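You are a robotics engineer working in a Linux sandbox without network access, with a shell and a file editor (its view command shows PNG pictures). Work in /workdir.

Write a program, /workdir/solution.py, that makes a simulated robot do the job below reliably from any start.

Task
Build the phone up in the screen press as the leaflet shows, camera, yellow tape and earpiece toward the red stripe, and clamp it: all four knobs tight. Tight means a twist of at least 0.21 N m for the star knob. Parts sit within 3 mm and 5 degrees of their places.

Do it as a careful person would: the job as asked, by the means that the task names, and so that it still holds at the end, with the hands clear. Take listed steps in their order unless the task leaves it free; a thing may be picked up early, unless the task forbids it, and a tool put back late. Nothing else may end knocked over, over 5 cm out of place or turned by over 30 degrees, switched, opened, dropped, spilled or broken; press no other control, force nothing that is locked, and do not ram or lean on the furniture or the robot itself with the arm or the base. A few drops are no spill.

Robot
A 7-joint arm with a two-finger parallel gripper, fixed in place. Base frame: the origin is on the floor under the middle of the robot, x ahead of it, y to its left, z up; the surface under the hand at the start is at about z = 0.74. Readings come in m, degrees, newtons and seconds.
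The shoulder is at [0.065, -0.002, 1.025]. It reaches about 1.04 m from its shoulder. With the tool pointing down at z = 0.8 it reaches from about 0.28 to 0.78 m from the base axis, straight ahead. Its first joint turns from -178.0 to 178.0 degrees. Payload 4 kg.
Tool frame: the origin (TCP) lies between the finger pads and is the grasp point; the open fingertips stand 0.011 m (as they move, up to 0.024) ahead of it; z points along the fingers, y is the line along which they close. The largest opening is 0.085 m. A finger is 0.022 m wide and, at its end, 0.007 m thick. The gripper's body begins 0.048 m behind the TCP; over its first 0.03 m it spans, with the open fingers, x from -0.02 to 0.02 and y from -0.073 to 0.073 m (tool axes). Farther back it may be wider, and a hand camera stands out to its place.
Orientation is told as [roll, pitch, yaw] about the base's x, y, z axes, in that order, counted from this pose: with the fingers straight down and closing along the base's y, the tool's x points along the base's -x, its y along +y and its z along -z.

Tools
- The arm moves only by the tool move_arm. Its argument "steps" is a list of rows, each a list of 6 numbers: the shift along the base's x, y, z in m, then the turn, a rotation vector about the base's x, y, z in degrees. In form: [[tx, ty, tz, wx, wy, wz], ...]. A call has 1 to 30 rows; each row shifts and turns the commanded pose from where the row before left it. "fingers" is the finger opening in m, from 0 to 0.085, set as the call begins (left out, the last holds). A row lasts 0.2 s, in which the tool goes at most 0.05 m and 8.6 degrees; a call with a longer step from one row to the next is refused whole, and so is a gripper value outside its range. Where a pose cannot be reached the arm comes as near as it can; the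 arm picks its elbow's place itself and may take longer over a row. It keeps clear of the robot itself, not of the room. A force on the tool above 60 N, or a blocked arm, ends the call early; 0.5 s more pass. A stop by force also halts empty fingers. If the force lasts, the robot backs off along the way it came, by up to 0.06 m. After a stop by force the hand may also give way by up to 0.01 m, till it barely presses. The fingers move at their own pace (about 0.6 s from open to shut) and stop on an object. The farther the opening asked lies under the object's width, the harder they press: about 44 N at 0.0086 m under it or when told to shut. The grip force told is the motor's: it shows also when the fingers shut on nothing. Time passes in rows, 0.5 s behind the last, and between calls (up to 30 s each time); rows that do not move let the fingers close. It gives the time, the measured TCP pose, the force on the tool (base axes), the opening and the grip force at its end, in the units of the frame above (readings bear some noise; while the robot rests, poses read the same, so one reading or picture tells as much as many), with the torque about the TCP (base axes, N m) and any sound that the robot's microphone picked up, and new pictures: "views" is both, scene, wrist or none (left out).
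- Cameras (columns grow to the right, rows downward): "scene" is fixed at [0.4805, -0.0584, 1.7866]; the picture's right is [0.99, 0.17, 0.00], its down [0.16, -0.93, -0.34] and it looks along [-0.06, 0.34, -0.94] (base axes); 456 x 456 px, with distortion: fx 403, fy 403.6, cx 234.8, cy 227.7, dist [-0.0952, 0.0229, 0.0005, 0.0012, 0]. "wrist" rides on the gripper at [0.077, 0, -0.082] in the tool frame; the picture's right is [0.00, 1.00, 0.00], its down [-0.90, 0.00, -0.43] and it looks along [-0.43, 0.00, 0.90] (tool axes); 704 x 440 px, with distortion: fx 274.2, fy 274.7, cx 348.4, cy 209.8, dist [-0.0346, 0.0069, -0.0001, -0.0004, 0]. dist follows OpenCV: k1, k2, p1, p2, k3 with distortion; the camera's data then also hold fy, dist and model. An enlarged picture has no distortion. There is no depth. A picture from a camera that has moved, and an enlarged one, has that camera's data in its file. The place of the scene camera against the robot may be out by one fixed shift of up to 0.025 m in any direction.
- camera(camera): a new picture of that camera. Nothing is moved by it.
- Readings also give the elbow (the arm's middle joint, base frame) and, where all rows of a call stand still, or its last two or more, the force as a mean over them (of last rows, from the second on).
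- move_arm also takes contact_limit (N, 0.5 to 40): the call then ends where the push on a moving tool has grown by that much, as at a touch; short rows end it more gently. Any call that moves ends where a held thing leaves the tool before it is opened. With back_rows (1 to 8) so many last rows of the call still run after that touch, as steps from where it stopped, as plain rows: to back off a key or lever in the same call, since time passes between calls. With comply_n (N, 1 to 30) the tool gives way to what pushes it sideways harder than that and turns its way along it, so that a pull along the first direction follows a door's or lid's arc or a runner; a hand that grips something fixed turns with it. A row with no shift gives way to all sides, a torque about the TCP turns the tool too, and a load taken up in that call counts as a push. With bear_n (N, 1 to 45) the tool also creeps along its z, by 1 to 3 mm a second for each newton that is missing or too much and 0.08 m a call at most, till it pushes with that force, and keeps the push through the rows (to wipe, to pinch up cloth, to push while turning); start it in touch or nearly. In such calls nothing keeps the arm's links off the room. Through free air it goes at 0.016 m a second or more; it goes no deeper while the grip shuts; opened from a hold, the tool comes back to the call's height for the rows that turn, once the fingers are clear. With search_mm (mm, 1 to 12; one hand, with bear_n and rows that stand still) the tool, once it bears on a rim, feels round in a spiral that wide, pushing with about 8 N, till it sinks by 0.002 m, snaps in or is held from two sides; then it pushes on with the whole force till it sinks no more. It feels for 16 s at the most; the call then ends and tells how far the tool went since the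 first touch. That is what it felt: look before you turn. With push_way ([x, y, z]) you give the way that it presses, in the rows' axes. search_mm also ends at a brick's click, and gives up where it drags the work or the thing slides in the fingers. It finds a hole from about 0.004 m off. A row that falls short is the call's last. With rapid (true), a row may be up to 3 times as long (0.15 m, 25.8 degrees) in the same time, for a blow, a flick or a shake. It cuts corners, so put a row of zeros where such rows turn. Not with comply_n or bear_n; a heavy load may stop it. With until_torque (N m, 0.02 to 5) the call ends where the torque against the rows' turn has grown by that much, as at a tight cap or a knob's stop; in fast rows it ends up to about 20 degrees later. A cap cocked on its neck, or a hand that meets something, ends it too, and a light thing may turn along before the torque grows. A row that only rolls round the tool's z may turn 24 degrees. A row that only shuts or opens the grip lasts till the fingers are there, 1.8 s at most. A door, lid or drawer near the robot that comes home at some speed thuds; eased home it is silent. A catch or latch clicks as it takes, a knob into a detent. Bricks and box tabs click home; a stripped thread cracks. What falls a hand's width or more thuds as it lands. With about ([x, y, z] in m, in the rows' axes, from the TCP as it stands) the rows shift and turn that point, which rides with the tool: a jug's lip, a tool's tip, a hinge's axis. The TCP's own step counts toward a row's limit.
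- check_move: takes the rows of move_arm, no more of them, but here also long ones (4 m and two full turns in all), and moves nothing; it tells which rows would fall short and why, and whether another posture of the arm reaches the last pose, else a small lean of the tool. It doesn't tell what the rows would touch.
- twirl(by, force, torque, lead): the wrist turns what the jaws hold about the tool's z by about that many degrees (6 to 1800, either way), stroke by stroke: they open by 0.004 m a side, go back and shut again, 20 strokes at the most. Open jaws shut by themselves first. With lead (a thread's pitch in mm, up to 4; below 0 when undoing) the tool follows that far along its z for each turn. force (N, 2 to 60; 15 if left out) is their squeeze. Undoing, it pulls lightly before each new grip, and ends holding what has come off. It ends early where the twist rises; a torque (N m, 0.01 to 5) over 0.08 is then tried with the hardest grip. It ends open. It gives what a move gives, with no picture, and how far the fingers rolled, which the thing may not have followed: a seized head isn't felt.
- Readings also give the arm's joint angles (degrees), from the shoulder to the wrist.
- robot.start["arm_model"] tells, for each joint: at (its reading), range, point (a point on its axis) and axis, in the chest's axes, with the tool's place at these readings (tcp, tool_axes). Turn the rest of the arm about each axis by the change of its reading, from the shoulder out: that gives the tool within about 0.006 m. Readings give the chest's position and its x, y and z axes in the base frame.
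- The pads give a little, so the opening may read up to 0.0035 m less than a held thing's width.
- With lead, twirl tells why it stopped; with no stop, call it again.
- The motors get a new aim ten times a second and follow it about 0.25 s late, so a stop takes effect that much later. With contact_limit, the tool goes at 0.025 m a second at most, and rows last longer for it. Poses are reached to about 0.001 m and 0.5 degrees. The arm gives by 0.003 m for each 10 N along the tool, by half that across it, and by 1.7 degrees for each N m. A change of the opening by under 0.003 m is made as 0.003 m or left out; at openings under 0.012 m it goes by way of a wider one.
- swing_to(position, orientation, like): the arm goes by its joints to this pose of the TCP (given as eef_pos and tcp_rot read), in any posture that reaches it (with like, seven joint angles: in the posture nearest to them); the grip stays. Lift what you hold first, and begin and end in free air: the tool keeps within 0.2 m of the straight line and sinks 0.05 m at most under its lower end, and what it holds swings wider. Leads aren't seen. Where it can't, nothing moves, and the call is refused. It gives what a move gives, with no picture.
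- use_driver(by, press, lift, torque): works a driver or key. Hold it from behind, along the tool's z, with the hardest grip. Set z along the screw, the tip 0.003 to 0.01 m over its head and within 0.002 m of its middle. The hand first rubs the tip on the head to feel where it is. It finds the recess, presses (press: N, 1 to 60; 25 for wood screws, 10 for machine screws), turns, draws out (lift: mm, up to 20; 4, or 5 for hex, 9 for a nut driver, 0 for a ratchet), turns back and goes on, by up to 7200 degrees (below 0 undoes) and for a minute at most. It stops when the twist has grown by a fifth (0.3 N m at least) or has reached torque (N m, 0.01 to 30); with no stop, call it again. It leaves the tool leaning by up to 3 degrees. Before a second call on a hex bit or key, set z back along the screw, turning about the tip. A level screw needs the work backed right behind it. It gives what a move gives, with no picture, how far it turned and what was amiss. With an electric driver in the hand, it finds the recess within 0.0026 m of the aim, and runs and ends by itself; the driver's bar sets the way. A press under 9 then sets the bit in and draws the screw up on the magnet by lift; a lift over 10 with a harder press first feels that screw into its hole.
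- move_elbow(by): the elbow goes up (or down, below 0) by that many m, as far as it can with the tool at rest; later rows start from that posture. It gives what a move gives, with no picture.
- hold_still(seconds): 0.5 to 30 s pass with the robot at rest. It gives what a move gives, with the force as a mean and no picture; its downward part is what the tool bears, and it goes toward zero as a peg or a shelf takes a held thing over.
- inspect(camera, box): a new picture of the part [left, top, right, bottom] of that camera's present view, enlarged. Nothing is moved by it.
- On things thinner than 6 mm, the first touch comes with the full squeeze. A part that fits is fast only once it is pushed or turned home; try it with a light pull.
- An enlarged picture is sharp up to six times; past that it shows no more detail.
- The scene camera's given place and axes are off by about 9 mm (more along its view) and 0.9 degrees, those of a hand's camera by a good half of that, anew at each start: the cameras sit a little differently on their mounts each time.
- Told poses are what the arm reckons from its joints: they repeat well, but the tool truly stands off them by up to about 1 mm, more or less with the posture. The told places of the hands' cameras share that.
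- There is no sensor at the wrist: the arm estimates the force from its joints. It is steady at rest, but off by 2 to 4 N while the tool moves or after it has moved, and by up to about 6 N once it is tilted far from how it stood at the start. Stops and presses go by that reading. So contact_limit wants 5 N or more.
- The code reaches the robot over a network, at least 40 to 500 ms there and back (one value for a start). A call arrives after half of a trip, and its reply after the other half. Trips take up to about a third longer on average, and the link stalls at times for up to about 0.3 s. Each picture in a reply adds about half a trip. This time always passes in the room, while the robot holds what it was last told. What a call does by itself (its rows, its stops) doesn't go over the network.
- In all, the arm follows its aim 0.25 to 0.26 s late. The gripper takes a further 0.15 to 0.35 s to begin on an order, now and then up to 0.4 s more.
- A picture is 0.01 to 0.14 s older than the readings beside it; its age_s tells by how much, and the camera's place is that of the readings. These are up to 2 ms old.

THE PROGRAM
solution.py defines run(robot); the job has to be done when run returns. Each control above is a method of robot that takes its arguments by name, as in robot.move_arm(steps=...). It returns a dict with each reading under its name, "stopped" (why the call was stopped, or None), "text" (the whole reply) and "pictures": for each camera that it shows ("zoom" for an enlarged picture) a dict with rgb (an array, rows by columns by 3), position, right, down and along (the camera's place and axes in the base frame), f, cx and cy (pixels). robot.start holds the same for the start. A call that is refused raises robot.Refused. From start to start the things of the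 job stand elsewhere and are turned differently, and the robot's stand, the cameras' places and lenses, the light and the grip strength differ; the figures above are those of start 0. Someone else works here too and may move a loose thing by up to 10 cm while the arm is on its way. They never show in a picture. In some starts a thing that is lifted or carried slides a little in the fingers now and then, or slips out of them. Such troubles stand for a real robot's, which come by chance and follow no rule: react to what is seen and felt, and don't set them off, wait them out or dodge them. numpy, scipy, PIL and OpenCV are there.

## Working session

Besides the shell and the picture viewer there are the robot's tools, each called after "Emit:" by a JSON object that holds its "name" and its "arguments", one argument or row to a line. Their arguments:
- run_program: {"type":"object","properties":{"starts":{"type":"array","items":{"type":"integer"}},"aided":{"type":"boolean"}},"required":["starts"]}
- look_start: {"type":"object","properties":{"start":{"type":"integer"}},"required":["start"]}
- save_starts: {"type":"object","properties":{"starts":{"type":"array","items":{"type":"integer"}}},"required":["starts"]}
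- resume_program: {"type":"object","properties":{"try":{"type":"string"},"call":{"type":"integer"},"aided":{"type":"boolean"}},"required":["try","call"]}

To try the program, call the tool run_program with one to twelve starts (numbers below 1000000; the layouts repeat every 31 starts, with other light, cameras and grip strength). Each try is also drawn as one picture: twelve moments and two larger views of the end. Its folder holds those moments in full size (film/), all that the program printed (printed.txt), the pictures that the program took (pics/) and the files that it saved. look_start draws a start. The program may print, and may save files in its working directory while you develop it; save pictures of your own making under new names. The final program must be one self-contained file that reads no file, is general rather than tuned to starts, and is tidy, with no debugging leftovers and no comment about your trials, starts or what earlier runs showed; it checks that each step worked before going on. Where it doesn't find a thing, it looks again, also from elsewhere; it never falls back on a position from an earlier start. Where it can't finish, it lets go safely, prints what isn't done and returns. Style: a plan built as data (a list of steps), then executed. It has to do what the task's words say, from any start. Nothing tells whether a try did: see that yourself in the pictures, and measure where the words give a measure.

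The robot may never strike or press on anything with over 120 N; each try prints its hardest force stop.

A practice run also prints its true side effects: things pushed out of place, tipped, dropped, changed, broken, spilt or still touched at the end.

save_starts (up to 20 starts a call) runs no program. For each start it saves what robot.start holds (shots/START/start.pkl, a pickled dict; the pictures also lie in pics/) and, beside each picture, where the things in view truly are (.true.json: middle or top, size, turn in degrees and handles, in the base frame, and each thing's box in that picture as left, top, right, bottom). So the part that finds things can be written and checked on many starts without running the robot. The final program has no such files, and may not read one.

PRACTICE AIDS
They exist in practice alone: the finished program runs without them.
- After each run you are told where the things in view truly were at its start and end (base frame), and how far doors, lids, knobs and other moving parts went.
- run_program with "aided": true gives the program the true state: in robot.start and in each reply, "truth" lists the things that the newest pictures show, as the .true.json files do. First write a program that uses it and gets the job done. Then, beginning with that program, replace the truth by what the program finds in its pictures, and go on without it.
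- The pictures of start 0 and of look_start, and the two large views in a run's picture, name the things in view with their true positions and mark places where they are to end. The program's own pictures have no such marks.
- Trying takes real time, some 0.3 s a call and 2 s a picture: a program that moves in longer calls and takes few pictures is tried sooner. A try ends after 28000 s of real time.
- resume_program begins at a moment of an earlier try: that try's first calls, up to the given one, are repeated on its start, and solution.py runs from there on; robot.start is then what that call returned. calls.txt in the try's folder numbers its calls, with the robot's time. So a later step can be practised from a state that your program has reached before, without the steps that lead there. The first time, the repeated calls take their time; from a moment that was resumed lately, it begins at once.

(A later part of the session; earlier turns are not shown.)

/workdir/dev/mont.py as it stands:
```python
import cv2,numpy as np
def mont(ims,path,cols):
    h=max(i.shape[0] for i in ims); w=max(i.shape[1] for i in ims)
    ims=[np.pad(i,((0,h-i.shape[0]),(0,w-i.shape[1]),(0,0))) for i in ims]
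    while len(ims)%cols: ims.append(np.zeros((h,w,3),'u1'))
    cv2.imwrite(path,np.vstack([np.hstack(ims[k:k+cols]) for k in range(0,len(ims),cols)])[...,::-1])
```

Emit:
{"name": "run_program", "arguments": {
  "starts": [1143,1126,1141,1144,1142,1124,1133]
}}

```text
start 1143: the program ran to its end; ended at 2582 s after 1191 calls; force stops 0; side effects: none; picture: runs/078_start1143/film.png
truly, at the start (base frame, m): gold phone housing middle [0.45, 0.402, 0.76], turned -91.0 degrees; blue logic board middle [0.484, 0.548, 0.758], turned -91.0 degrees; flat phone battery middle [0.594, 0.546, 0.758], turned -91.0 degrees; new phone screen middle [0.54, 0.4, 0.758], turned -91.0 degrees; orange pressure pad middle [0.63, 0.398, 0.76], turned -91.0 degrees; blue corner stop middle [0.419, 0.237, 0.751], turned -25.0 degrees; blue corner stop middle [0.371, -0.167, 0.751], turned 22.0 degrees; blue corner stop middle [0.396, 0.057, 0.746], turned 103.0 degrees; blue corner stop middle [0.388, 0.015, 0.759], turned 5.0 degrees; clamp bar middle [0.575, -0.007, 0.761], turned -90.0 degrees; clamp bar middle [0.575, -0.063, 0.761], turned -90.0 degrees; yellow spacer middle [0.675, 0.062, 0.745], turned -34.0 degrees; yellow spacer middle [0.468, -0.267, 0.75], turned -62.0 degrees; yellow spacer middle [0.704, -0.205, 0.745], turned -96.0 degrees; yellow spacer middle [0.422, 0.192, 0.745], turned 152.0 degrees; star knob middle [0.503, -0.212, 0.758], turned -113.0 degrees
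truly, at the end (base frame, m): gold phone housing middle [0.539, 0.17, 0.762], turned -90.0 degrees; new phone screen middle [0.54, 0.17, 0.767], turned -90.0 degrees; orange pressure pad middle [0.539, 0.17, 0.774], turned 90.0 degrees; blue corner stop middle [0.512, 0.231, 0.76], turned 90.0 degrees; blue corner stop middle [0.568, 0.231, 0.76], turned 0.0 degrees; blue corner stop middle [0.568, 0.109, 0.76], turned -90.0 degrees; blue corner stop middle [0.512, 0.109, 0.76], turned -180.0 degrees; clamp bar middle [0.54, 0.202, 0.783], turned -90.0 degrees; clamp bar middle [0.54, 0.138, 0.783], turned -90.0 degrees; yellow spacer middle [0.587, 0.138, 0.793], turned 119.0 degrees; yellow spacer middle [0.588, 0.202, 0.793], turned 93.0 degrees; star knob middle [0.587, 0.138, 0.808], turned 9.0 degrees; star knob middle [0.493, 0.138, 0.808], turned -49.0 degrees; star knob middle [0.587, 0.202, 0.808], turned -19.0 degrees; star knob middle [0.493, 0.202, 0.808], turned -141.0 degrees; press parts board middle [0.525, -0.12, 0.75], turned -90.0 degrees
done: survey
done: corner stops
done: housing
done: logic board
done: battery
done: screen
done: pressure pad
done: clamp bars
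spacers: the part is not where it was; trying again
done: spacers
done: star knobs
done: clamp

start 1126: the program ran to its end; ended at 2540 s after 1219 calls; force stops 0; side effects: none; picture: runs/078_start1126/film.png
truly, at the start (base frame, m): gold phone housing middle [0.156, 0.477, 0.76], turned -35.0 degrees; blue logic board middle [0.052, 0.586, 0.758], turned -35.0 degrees; flat phone battery middle [0.115, 0.676, 0.758], turned -35.0 degrees; new phone screen middle [0.207, 0.551, 0.758], turned -35.0 degrees; orange pressure pad middle [0.259, 0.624, 0.76], turned -35.0 degrees; blue corner stop middle [0.359, 0.159, 0.751], turned 128.0 degrees; blue corner stop middle [0.305, 0.231, 0.751], turned -122.0 degrees; blue corner stop middle [0.438, 0.084, 0.746], turned -101.0 degrees; blue corner stop middle [0.46, 0.192, 0.758], turned -13.0 degrees; clamp bar middle [0.553, 0.26, 0.761], turned -45.0 degrees; clamp bar middle [0.593, 0.22, 0.761], turned -45.0 degrees; yellow spacer middle [0.407, 0.139, 0.753], turned 91.0 degrees; yellow spacer middle [0.677, 0.064, 0.753], turned 57.0 degrees; yellow spacer middle [0.549, -0.001, 0.753], turned -31.0 degrees; yellow spacer middle [0.381, 0.212, 0.745], turned -160.0 degrees; star knob middle [0.695, -0.073, 0.75], turned -65.0 degrees
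truly, at the end (base frame, m): gold phone housing middle [0.403, 0.361, 0.762], turned -45.0 degrees; new phone screen middle [0.404, 0.361, 0.767], turned -45.0 degrees; orange pressure pad middle [0.403, 0.36, 0.774], turned 135.0 degrees; blue corner stop middle [0.467, 0.337, 0.76], turned -46.0 degrees; blue corner stop middle [0.427, 0.297, 0.76], turned -135.0 degrees; blue corner stop middle [0.34, 0.384, 0.76], turned 135.0 degrees; blue corner stop middle [0.38, 0.424, 0.76], turned 45.0 degrees; clamp bar middle [0.381, 0.384, 0.783], turned 135.0 degrees; clamp bar middle [0.426, 0.337, 0.783], turned 135.0 degrees; yellow spacer middle [0.393, 0.306, 0.793], turned -135.0 degrees; yellow spacer middle [0.414, 0.417, 0.793], turned -11.0 degrees; yellow spacer middle [0.459, 0.371, 0.793], turned -115.0 degrees; star knob middle [0.347, 0.35, 0.808], turned -44.0 degrees; star knob middle [0.414, 0.416, 0.808], turned 174.0 degrees; star knob middle [0.459, 0.371, 0.808], turned -63.0 degrees; star knob middle [0.393, 0.305, 0.808], turned -63.0 degrees
done: survey
corner stops: the part slipped out of the fingers; trying again
done: corner stops
done: housing
done: logic board
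done: battery
done: screen
done: pressure pad
done: clamp bars
done: spacers
done: star knobs
done: clamp

start 1141: the program ran to its end; ended at 3115 s after 1244 calls; force stops 0; side effects: none; picture: runs/078_start1141/film.png
truly, at the start (base frame, m): gold phone housing middle [0.33, 0.522, 0.76], turned -97.0 degrees; blue logic board middle [0.377, 0.665, 0.758], turned -97.0 degrees; flat phone battery middle [0.486, 0.652, 0.758], turned -97.0 degrees; new phone screen middle [0.419, 0.512, 0.758], turned -97.0 degrees; orange pressure pad middle [0.509, 0.501, 0.76], turned -97.0 degrees; blue corner stop middle [0.396, 0.132, 0.746], turned 134.0 degrees; blue corner stop middle [0.288, -0.146, 0.759], turned -73.0 degrees; blue corner stop middle [0.477, -0.022, 0.759], turned -110.0 degrees; blue corner stop middle [0.457, -0.179, 0.751], turned -113.0 degrees; clamp bar middle [0.475, 0.093, 0.761], turned -90.0 degrees; clamp bar middle [0.475, 0.037, 0.761], turned -90.0 degrees; yellow spacer middle [0.549, 0.257, 0.745], turned 26.0 degrees; yellow spacer middle [0.32, 0.304, 0.745], turned -67.0 degrees; yellow spacer middle [0.338, -0.216, 0.745], turned -81.0 degrees; yellow spacer middle [0.283, 0.215, 0.745], turned -68.0 degrees; star knob middle [0.258, -0.067, 0.75], turned 31.0 degrees
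truly, at the end (base frame, m): gold phone housing middle [0.44, 0.27, 0.762], turned -90.0 degrees; new phone screen middle [0.44, 0.27, 0.767], turned -90.0 degrees; orange pressure pad middle [0.439, 0.27, 0.774], turned 90.0 degrees; blue corner stop middle [0.412, 0.331, 0.76], turned 89.0 degrees; blue corner stop middle [0.468, 0.331, 0.76], turned 0.0 degrees; blue corner stop middle [0.412, 0.209, 0.76], turned -180.0 degrees; blue corner stop middle [0.468, 0.209, 0.76], turned -90.0 degrees; clamp bar middle [0.441, 0.302, 0.783], turned 90.0 degrees; clamp bar middle [0.441, 0.238, 0.783], turned -90.0 degrees; yellow spacer middle [0.394, 0.238, 0.793], turned -115.0 degrees; yellow spacer middle [0.488, 0.238, 0.793], turned 80.0 degrees; yellow spacer middle [0.487, 0.302, 0.793], turned -47.0 degrees; yellow spacer middle [0.394, 0.302, 0.793], turned 68.0 degrees; star knob middle [0.393, 0.302, 0.808], turned 157.0 degrees; star knob middle [0.487, 0.238, 0.808], turned 160.0 degrees; star knob middle [0.393, 0.238, 0.808], turned -24.0 degrees
done: survey
corner stops: the part does not sit in the fingers as it should; trying again
done: corner stops
done: housing
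done: logic board
done: battery
done: screen
done: pressure pad
done: clamp bars
spacers: the part is not where it was; trying again
done: spacers
done: star knobs
done: clamp

start 1144: the program ran to its end; ended at 2695 s after 1206 calls; force stops 0; side effects: none; picture: runs/078_start1144/film.png
truly, at the start (base frame, m): gold phone housing middle [0.43, 0.227, 0.76], turned -84.0 degrees; blue logic board middle [0.445, 0.376, 0.758], turned -84.0 degrees; flat phone battery middle [0.554, 0.387, 0.758], turned -84.0 degrees; new phone screen middle [0.519, 0.236, 0.758], turned -84.0 degrees; orange pressure pad middle [0.609, 0.245, 0.76], turned -84.0 degrees; blue corner stop middle [0.437, 0.097, 0.751], turned -68.0 degrees; blue corner stop middle [0.375, -0.293, 0.751], turned -177.0 degrees; blue corner stop middle [0.567, -0.359, 0.759], turned 107.0 degrees; blue corner stop middle [0.627, -0.521, 0.746], turned 16.0 degrees; clamp bar middle [0.575, -0.207, 0.761], turned -90.0 degrees; clamp bar middle [0.575, -0.263, 0.761], turned -90.0 degrees; yellow spacer middle [0.401, -0.148, 0.745], turned -169.0 degrees; yellow spacer middle [0.438, 0.004, 0.745], turned 161.0 degrees; yellow spacer middle [0.71, -0.288, 0.745], turned 164.0 degrees; yellow spacer middle [0.834, -0.265, 0.745], turned -87.0 degrees; star knob middle [0.425, -0.097, 0.75], turned -102.0 degrees
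truly, at the end (base frame, m): gold phone housing middle [0.54, -0.03, 0.762], turned -90.0 degrees; new phone screen middle [0.541, -0.032, 0.767], turned -90.0 degrees; orange pressure pad middle [0.54, -0.029, 0.774], turned -90.0 degrees; blue corner stop middle [0.568, -0.092, 0.761], turned -90.0 degrees; blue corner stop middle [0.512, 0.031, 0.76], turned 90.0 degrees; blue corner stop middle [0.568, 0.031, 0.76], turned 0.0 degrees; blue corner stop middle [0.512, -0.092, 0.761], turned 178.0 degrees; clamp bar middle [0.54, 0.002, 0.783], turned -90.0 degrees; clamp bar middle [0.541, -0.062, 0.783], turned 90.0 degrees; yellow spacer middle [0.494, -0.062, 0.793], turned 168.0 degrees; yellow spacer middle [0.587, 0.002, 0.793], turned 176.0 degrees; yellow spacer middle [0.588, -0.062, 0.793], turned 68.0 degrees; star knob middle [0.493, 0.002, 0.808], turned 128.0 degrees; star knob middle [0.493, -0.062, 0.808], turned -51.0 degrees; star knob middle [0.587, 0.002, 0.808], turned -51.0 degrees; star knob middle [0.587, -0.062, 0.808], turned -167.0 degrees
done: survey
done: corner stops
done: housing
done: logic board
done: battery
done: screen
done: pressure pad
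done: clamp bars
done: spacers
done: star knobs
done: clamp

start 1142: the program ran to its end; ended at 2510 s after 1132 calls; force stops 0; side effects: none; picture: runs/078_start1142/film.png
truly, at the start (base frame, m): gold phone housing middle [0.141, 0.525, 0.76], turned -52.0 degrees; blue logic board middle [0.075, 0.66, 0.758], turned -52.0 degrees; flat phone battery middle [0.162, 0.727, 0.758], turned -52.0 degrees; new phone screen middle [0.213, 0.58, 0.758], turned -52.0 degrees; orange pressure pad middle [0.284, 0.635, 0.76], turned -52.0 degrees; blue corner stop middle [0.269, 0.455, 0.751], turned 82.0 degrees; blue corner stop middle [0.448, 0.152, 0.751], turned 141.0 degrees; blue corner stop middle [0.731, 0.202, 0.759], turned -135.0 degrees; blue corner stop middle [0.697, 0.228, 0.759], turned -5.0 degrees; clamp bar middle [0.553, 0.331, 0.761], turned -45.0 degrees; clamp bar middle [0.593, 0.291, 0.761], turned -45.0 degrees; yellow spacer middle [0.582, -0.001, 0.745], turned -158.0 degrees; yellow spacer middle [0.452, 0.53, 0.745], turned -54.0 degrees; yellow spacer middle [0.382, 0.253, 0.745], turned 16.0 degrees; yellow spacer middle [0.697, 0.298, 0.753], turned -48.0 degrees; star knob middle [0.693, 0.017, 0.75], turned 135.0 degrees
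truly, at the end (base frame, m): gold phone housing middle [0.403, 0.431, 0.762], turned -45.0 degrees; new phone screen middle [0.403, 0.431, 0.767], turned -45.0 degrees; orange pressure pad middle [0.403, 0.43, 0.774], turned 135.0 degrees; blue corner stop middle [0.427, 0.368, 0.76], turned -135.0 degrees; blue corner stop middle [0.38, 0.494, 0.76], turned 45.0 degrees; blue corner stop middle [0.466, 0.408, 0.76], turned -44.0 degrees; blue corner stop middle [0.34, 0.454, 0.76], turned 135.0 degrees; clamp bar middle [0.381, 0.453, 0.783], turned -45.0 degrees; clamp bar middle [0.426, 0.409, 0.783], turned 135.0 degrees; yellow spacer middle [0.414, 0.487, 0.793], turned 3.0 degrees; yellow spacer middle [0.458, 0.442, 0.793], turned 97.0 degrees; yellow spacer middle [0.393, 0.376, 0.793], turned 95.0 degrees; star knob middle [0.414, 0.487, 0.808], turned -8.0 degrees; star knob middle [0.393, 0.375, 0.808], turned -127.0 degrees; star knob middle [0.459, 0.442, 0.808], turned -6.0 degrees; star knob middle [0.347, 0.421, 0.808], turned 113.0 degrees
done: survey
done: corner stops
done: housing
done: logic board
done: battery
done: screen
done: pressure pad
done: clamp bars
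done: spacers
done: star knobs
done: clamp

start 1124: the program ran to its end; ended at 2575 s after 1140 calls; force stops 0; side effects: none; picture: runs/078_start1124/film.png
truly, at the start (base frame, m): gold phone housing middle [0.196, 0.454, 0.76], turned -39.0 degrees; blue logic board middle [0.101, 0.571, 0.758], turned -39.0 degrees; flat phone battery middle [0.171, 0.656, 0.758], turned -39.0 degrees; new phone screen middle [0.253, 0.524, 0.758], turned -39.0 degrees; orange pressure pad middle [0.31, 0.594, 0.76], turned -39.0 degrees; blue corner stop middle [0.668, 0.178, 0.759], turned -59.0 degrees; blue corner stop middle [0.576, -0.054, 0.751], turned 135.0 degrees; blue corner stop middle [0.77, 0.091, 0.751], turned 113.0 degrees; blue corner stop middle [0.628, -0.03, 0.751], turned -156.0 degrees; clamp bar middle [0.553, 0.26, 0.761], turned -45.0 degrees; clamp bar middle [0.593, 0.221, 0.761], turned -45.0 degrees; yellow spacer middle [0.436, 0.535, 0.745], turned 69.0 degrees; yellow spacer middle [0.358, 0.222, 0.745], turned 67.0 degrees; yellow spacer middle [0.583, 0.383, 0.745], turned 99.0 degrees; yellow spacer middle [0.419, 0.132, 0.753], turned 115.0 degrees; star knob middle [0.456, 0.459, 0.75], turned -68.0 degrees
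truly, at the end (base frame, m): gold phone housing middle [0.403, 0.36, 0.762], turned -45.0 degrees; new phone screen middle [0.403, 0.361, 0.767], turned -45.0 degrees; orange pressure pad middle [0.403, 0.36, 0.774], turned 135.0 degrees; blue corner stop middle [0.466, 0.337, 0.76], turned -45.0 degrees; blue corner stop middle [0.34, 0.384, 0.76], turned 135.0 degrees; blue corner stop middle [0.426, 0.297, 0.76], turned -135.0 degrees; blue corner stop middle [0.38, 0.424, 0.76], turned 46.0 degrees; clamp bar middle [0.381, 0.383, 0.783], turned 134.0 degrees; clamp bar middle [0.426, 0.339, 0.783], turned 135.0 degrees; yellow spacer middle [0.414, 0.416, 0.793], turned 106.0 degrees; yellow spacer middle [0.459, 0.371, 0.793], turned -13.0 degrees; star knob middle [0.459, 0.371, 0.808], turned -125.0 degrees; star knob middle [0.347, 0.35, 0.808], turned -127.0 degrees; star knob middle [0.414, 0.416, 0.808], turned 175.0 degrees; star knob middle [0.392, 0.305, 0.808], turned 175.0 degrees; press leaflet middle [0.559, 0.606, 0.873], turned -45.0 degrees
done: survey
done: corner stops
done: housing
done: logic board
done: battery
done: screen
done: pressure pad
done: clamp bars
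done: spacers
done: star knobs
done: clamp

start 1133: the program ran to its end; ended at 2598 s after 1258 calls; force stops 0; side effects: none; picture: runs/078_start1133/film.png
truly, at the start (base frame, m): gold phone housing middle [0.104, 0.428, 0.76], turned -44.0 degrees; blue logic board middle [0.019, 0.551, 0.758], turned -44.0 degrees; flat phone battery middle [0.095, 0.63, 0.758], turned -44.0 degrees; new phone screen middle [0.166, 0.493, 0.758], turned -44.0 degrees; orange pressure pad middle [0.229, 0.558, 0.76], turned -44.0 degrees; blue corner stop middle [0.338, 0.485, 0.751], turned -80.0 degrees; blue corner stop middle [0.239, 0.282, 0.751], turned -113.0 degrees; blue corner stop middle [0.479, 0.094, 0.754], turned -78.0 degrees; blue corner stop middle [0.614, -0.032, 0.746], turned -144.0 degrees; clamp bar middle [0.482, 0.26, 0.761], turned -45.0 degrees; clamp bar middle [0.522, 0.221, 0.761], turned -45.0 degrees; yellow spacer middle [0.206, 0.349, 0.745], turned -83.0 degrees; yellow spacer middle [0.662, -0.009, 0.745], turned -18.0 degrees; yellow spacer middle [0.647, 0.278, 0.745], turned 58.0 degrees; yellow spacer middle [0.483, 0.332, 0.745], turned 137.0 degrees; star knob middle [0.453, 0.448, 0.75], turned -46.0 degrees
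truly, at the end (base frame, m): gold phone housing middle [0.332, 0.361, 0.762], turned -45.0 degrees; new phone screen middle [0.333, 0.36, 0.767], turned -45.0 degrees; orange pressure pad middle [0.332, 0.361, 0.774], turned -45.0 degrees; blue corner stop middle [0.356, 0.298, 0.76], turned -135.0 degrees; blue corner stop middle [0.309, 0.424, 0.76], turned 45.0 degrees; blue corner stop middle [0.396, 0.337, 0.76], turned -45.0 degrees; blue corner stop middle [0.269, 0.384, 0.76], turned 134.0 degrees; clamp bar middle [0.31, 0.383, 0.783], turned -45.0 degrees; clamp bar middle [0.355, 0.338, 0.783], turned 135.0 degrees; yellow spacer middle [0.343, 0.416, 0.793], turned 106.0 degrees; yellow spacer middle [0.322, 0.305, 0.793], turned 125.0 degrees; yellow spacer middle [0.389, 0.372, 0.793], turned 160.0 degrees; yellow spacer middle [0.277, 0.35, 0.793], turned -108.0 degrees; star knob middle [0.388, 0.371, 0.808], turned -124.0 degrees; star knob middle [0.343, 0.416, 0.808], turned -97.0 degrees; star knob middle [0.322, 0.305, 0.808], turned 113.0 degrees
done: survey
done: corner stops
done: housing
done: logic board
done: battery
done: screen
done: pressure pad
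done: clamp bars
done: spacers
done: star knobs
done: clamp
```

View /workdir/runs/078_start1144/film.png

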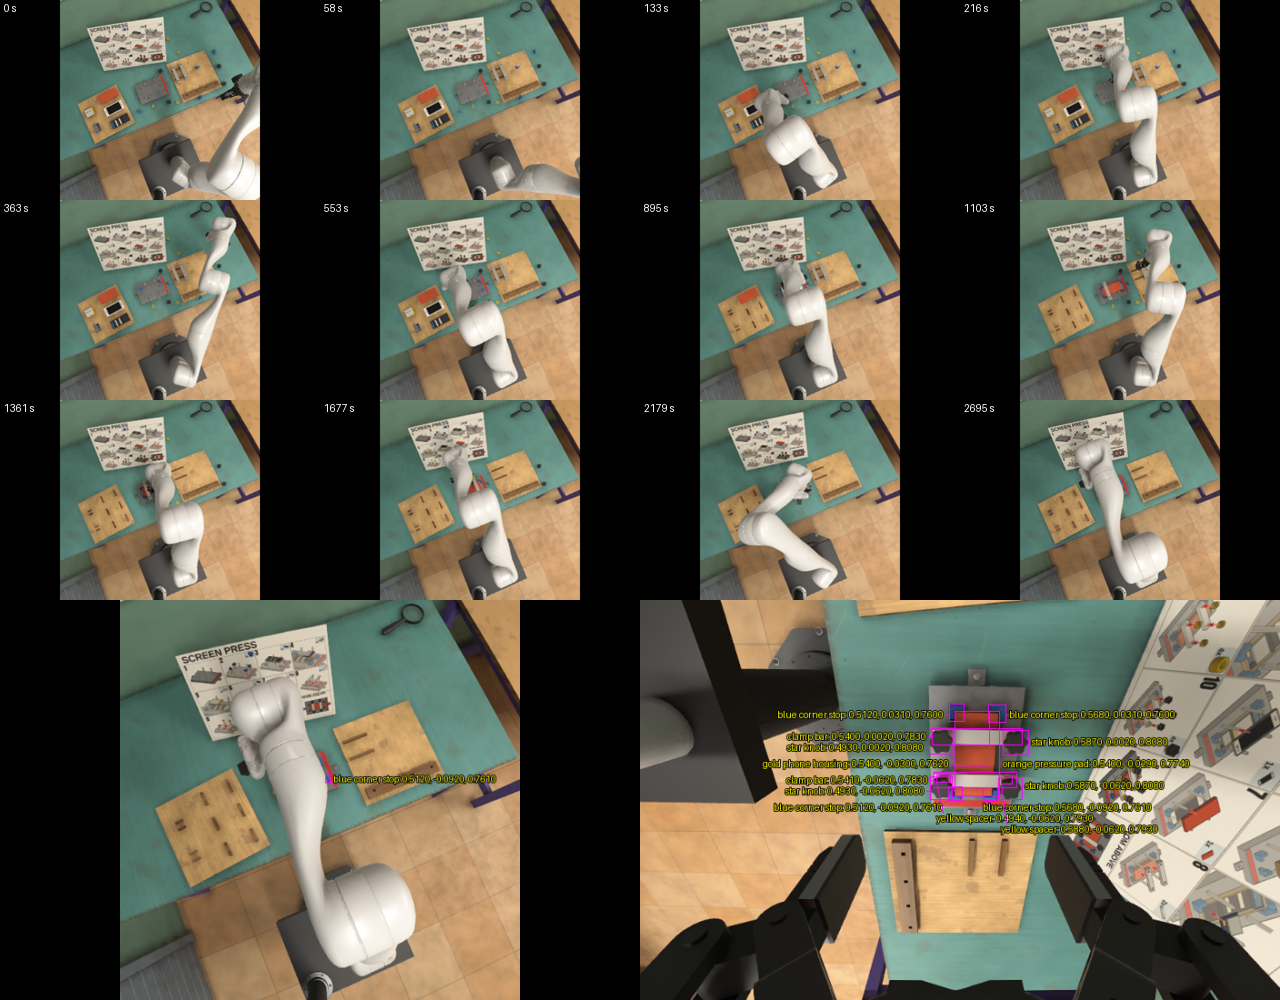

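```bash
cd /workdir; cp -r src old/src_078; cp solution.py old/solution_078.py; ls runs/078_start1144; ls runs/078_start1144/pics | wc -l; grep -c twirl runs/078_start1144/calls.txt; tail -5 runs/078_start1144/calls.txt; cat dev/mp.py
```

```text
calls.txt
film
film.png
pics
printed.txt
solution.py
658
16
1201 2689.2 s swing_to
1202 2690.7 s hold_still
1203 2691.0 s inspect
1204 2691.5 s inspect
1205 2694.8 s swing_to
import sys, cv2, numpy as np
run=sys.argv[1]; names=sys.argv[2:]
ims=[]
for n in names:
    import glob
    f=glob.glob(f'/workdir/runs/{run}*/pics/{n}_*.png')
    f=[x for x in f]
    im=cv2.imread(sorted(f)[0]); s=400/im.shape[0]; im=cv2.resize(im,None,fx=s,fy=s)
    cv2.putText(im,n,(5,20),0,0.7,(0,0,255),2); ims.append(im)
rows=[];row=[];w=0
for im in ims:
    if w+im.shape[1]>1700: rows.append(row);row=[];w=0
    row.append(im);w+=im.shape[1]
rows.append(row)
rows=[np.hstack(r) for r in rows]; W=max(r.shape[1] for r in rows)
cv2.imwrite('/workdir/dev/m.png',np.vstack([np.pad(r,((0,0),(0,W-r.shape[1]),(0,0))) for r in rows]))
```

```bash
cd /workdir; python3 - <<'E'
import glob,json,cv2,numpy as np,os
calls=[l.split() for l in open('runs/078_start1144/calls.txt') if l[0].isdigit()]
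t={int(c[0]):float(c[1]) for c in calls}
fs=sorted(glob.glob('runs/078_start1144/pics/*_zoom.png'),key=lambda f:int(os.path.basename(f).split('_')[0]))
print([(int(os.path.basename(f).split('_')[0]),int(t.get(int(os.path.basename(f).split('_')[0]),0))) for f in fs if 480<int(os.path.basename(f).split('_')[0])<620])
E
python3 dev/mp.py 078_start1144 $(ls runs/078_start1144/pics | grep zoom.png | cut -d_ -f1 | sort -n | awk '$1>500 && $1<590' | head -24)
```

```text
[(489, 898), (490, 898), (493, 901), (494, 902), (495, 903), (500, 910), (501, 912), (507, 924), (508, 924), (512, 930), (516, 940), (521, 948), (527, 958), (533, 966), (536, 971), (538, 974), (540, 978), (541, 981), (543, 982), (544, 984), (547, 988), (552, 994), (553, 996), (558, 1001), (559, 1009), (563, 1013), (566, 1018), (572, 1032), (578, 1045), (584, 1053), (587, 1057), (588, 1058), (593, 1063), (594, 1065), (596, 1068), (597, 1069), (601, 1075), (603, 1078), (604, 1079), (609, 1086), (610, 1086), (615, 1100), (616, 1100)]
```

View /workdir/dev/m.png

```text
read_image /workdir/dev/m.png failed: ret.returncode=1, ret.stderr=b'convert: the picture is 1274x4800 pixels; each side may be at most 4096\n'
```

```bash
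cd /workdir; python3 - <<'E'
import sys; sys.path.insert(0,'dev')
import cv2,glob
from mont import mont
ims=[]
for n in (521,533,540,543,552,553,559,587,596,603,610,616):
    im=cv2.imread(glob.glob('runs/078_start1144/pics/%d_zoom.png'%n)[0])[:,:,::-1].copy(); im=cv2.resize(im,(640,400)); cv2.putText(im,str(n),(5,20),0,.7,(255,255,0),2); ims.append(im)
mont(ims,'dev/m.png',3)
E
```

```text
(no output)
```

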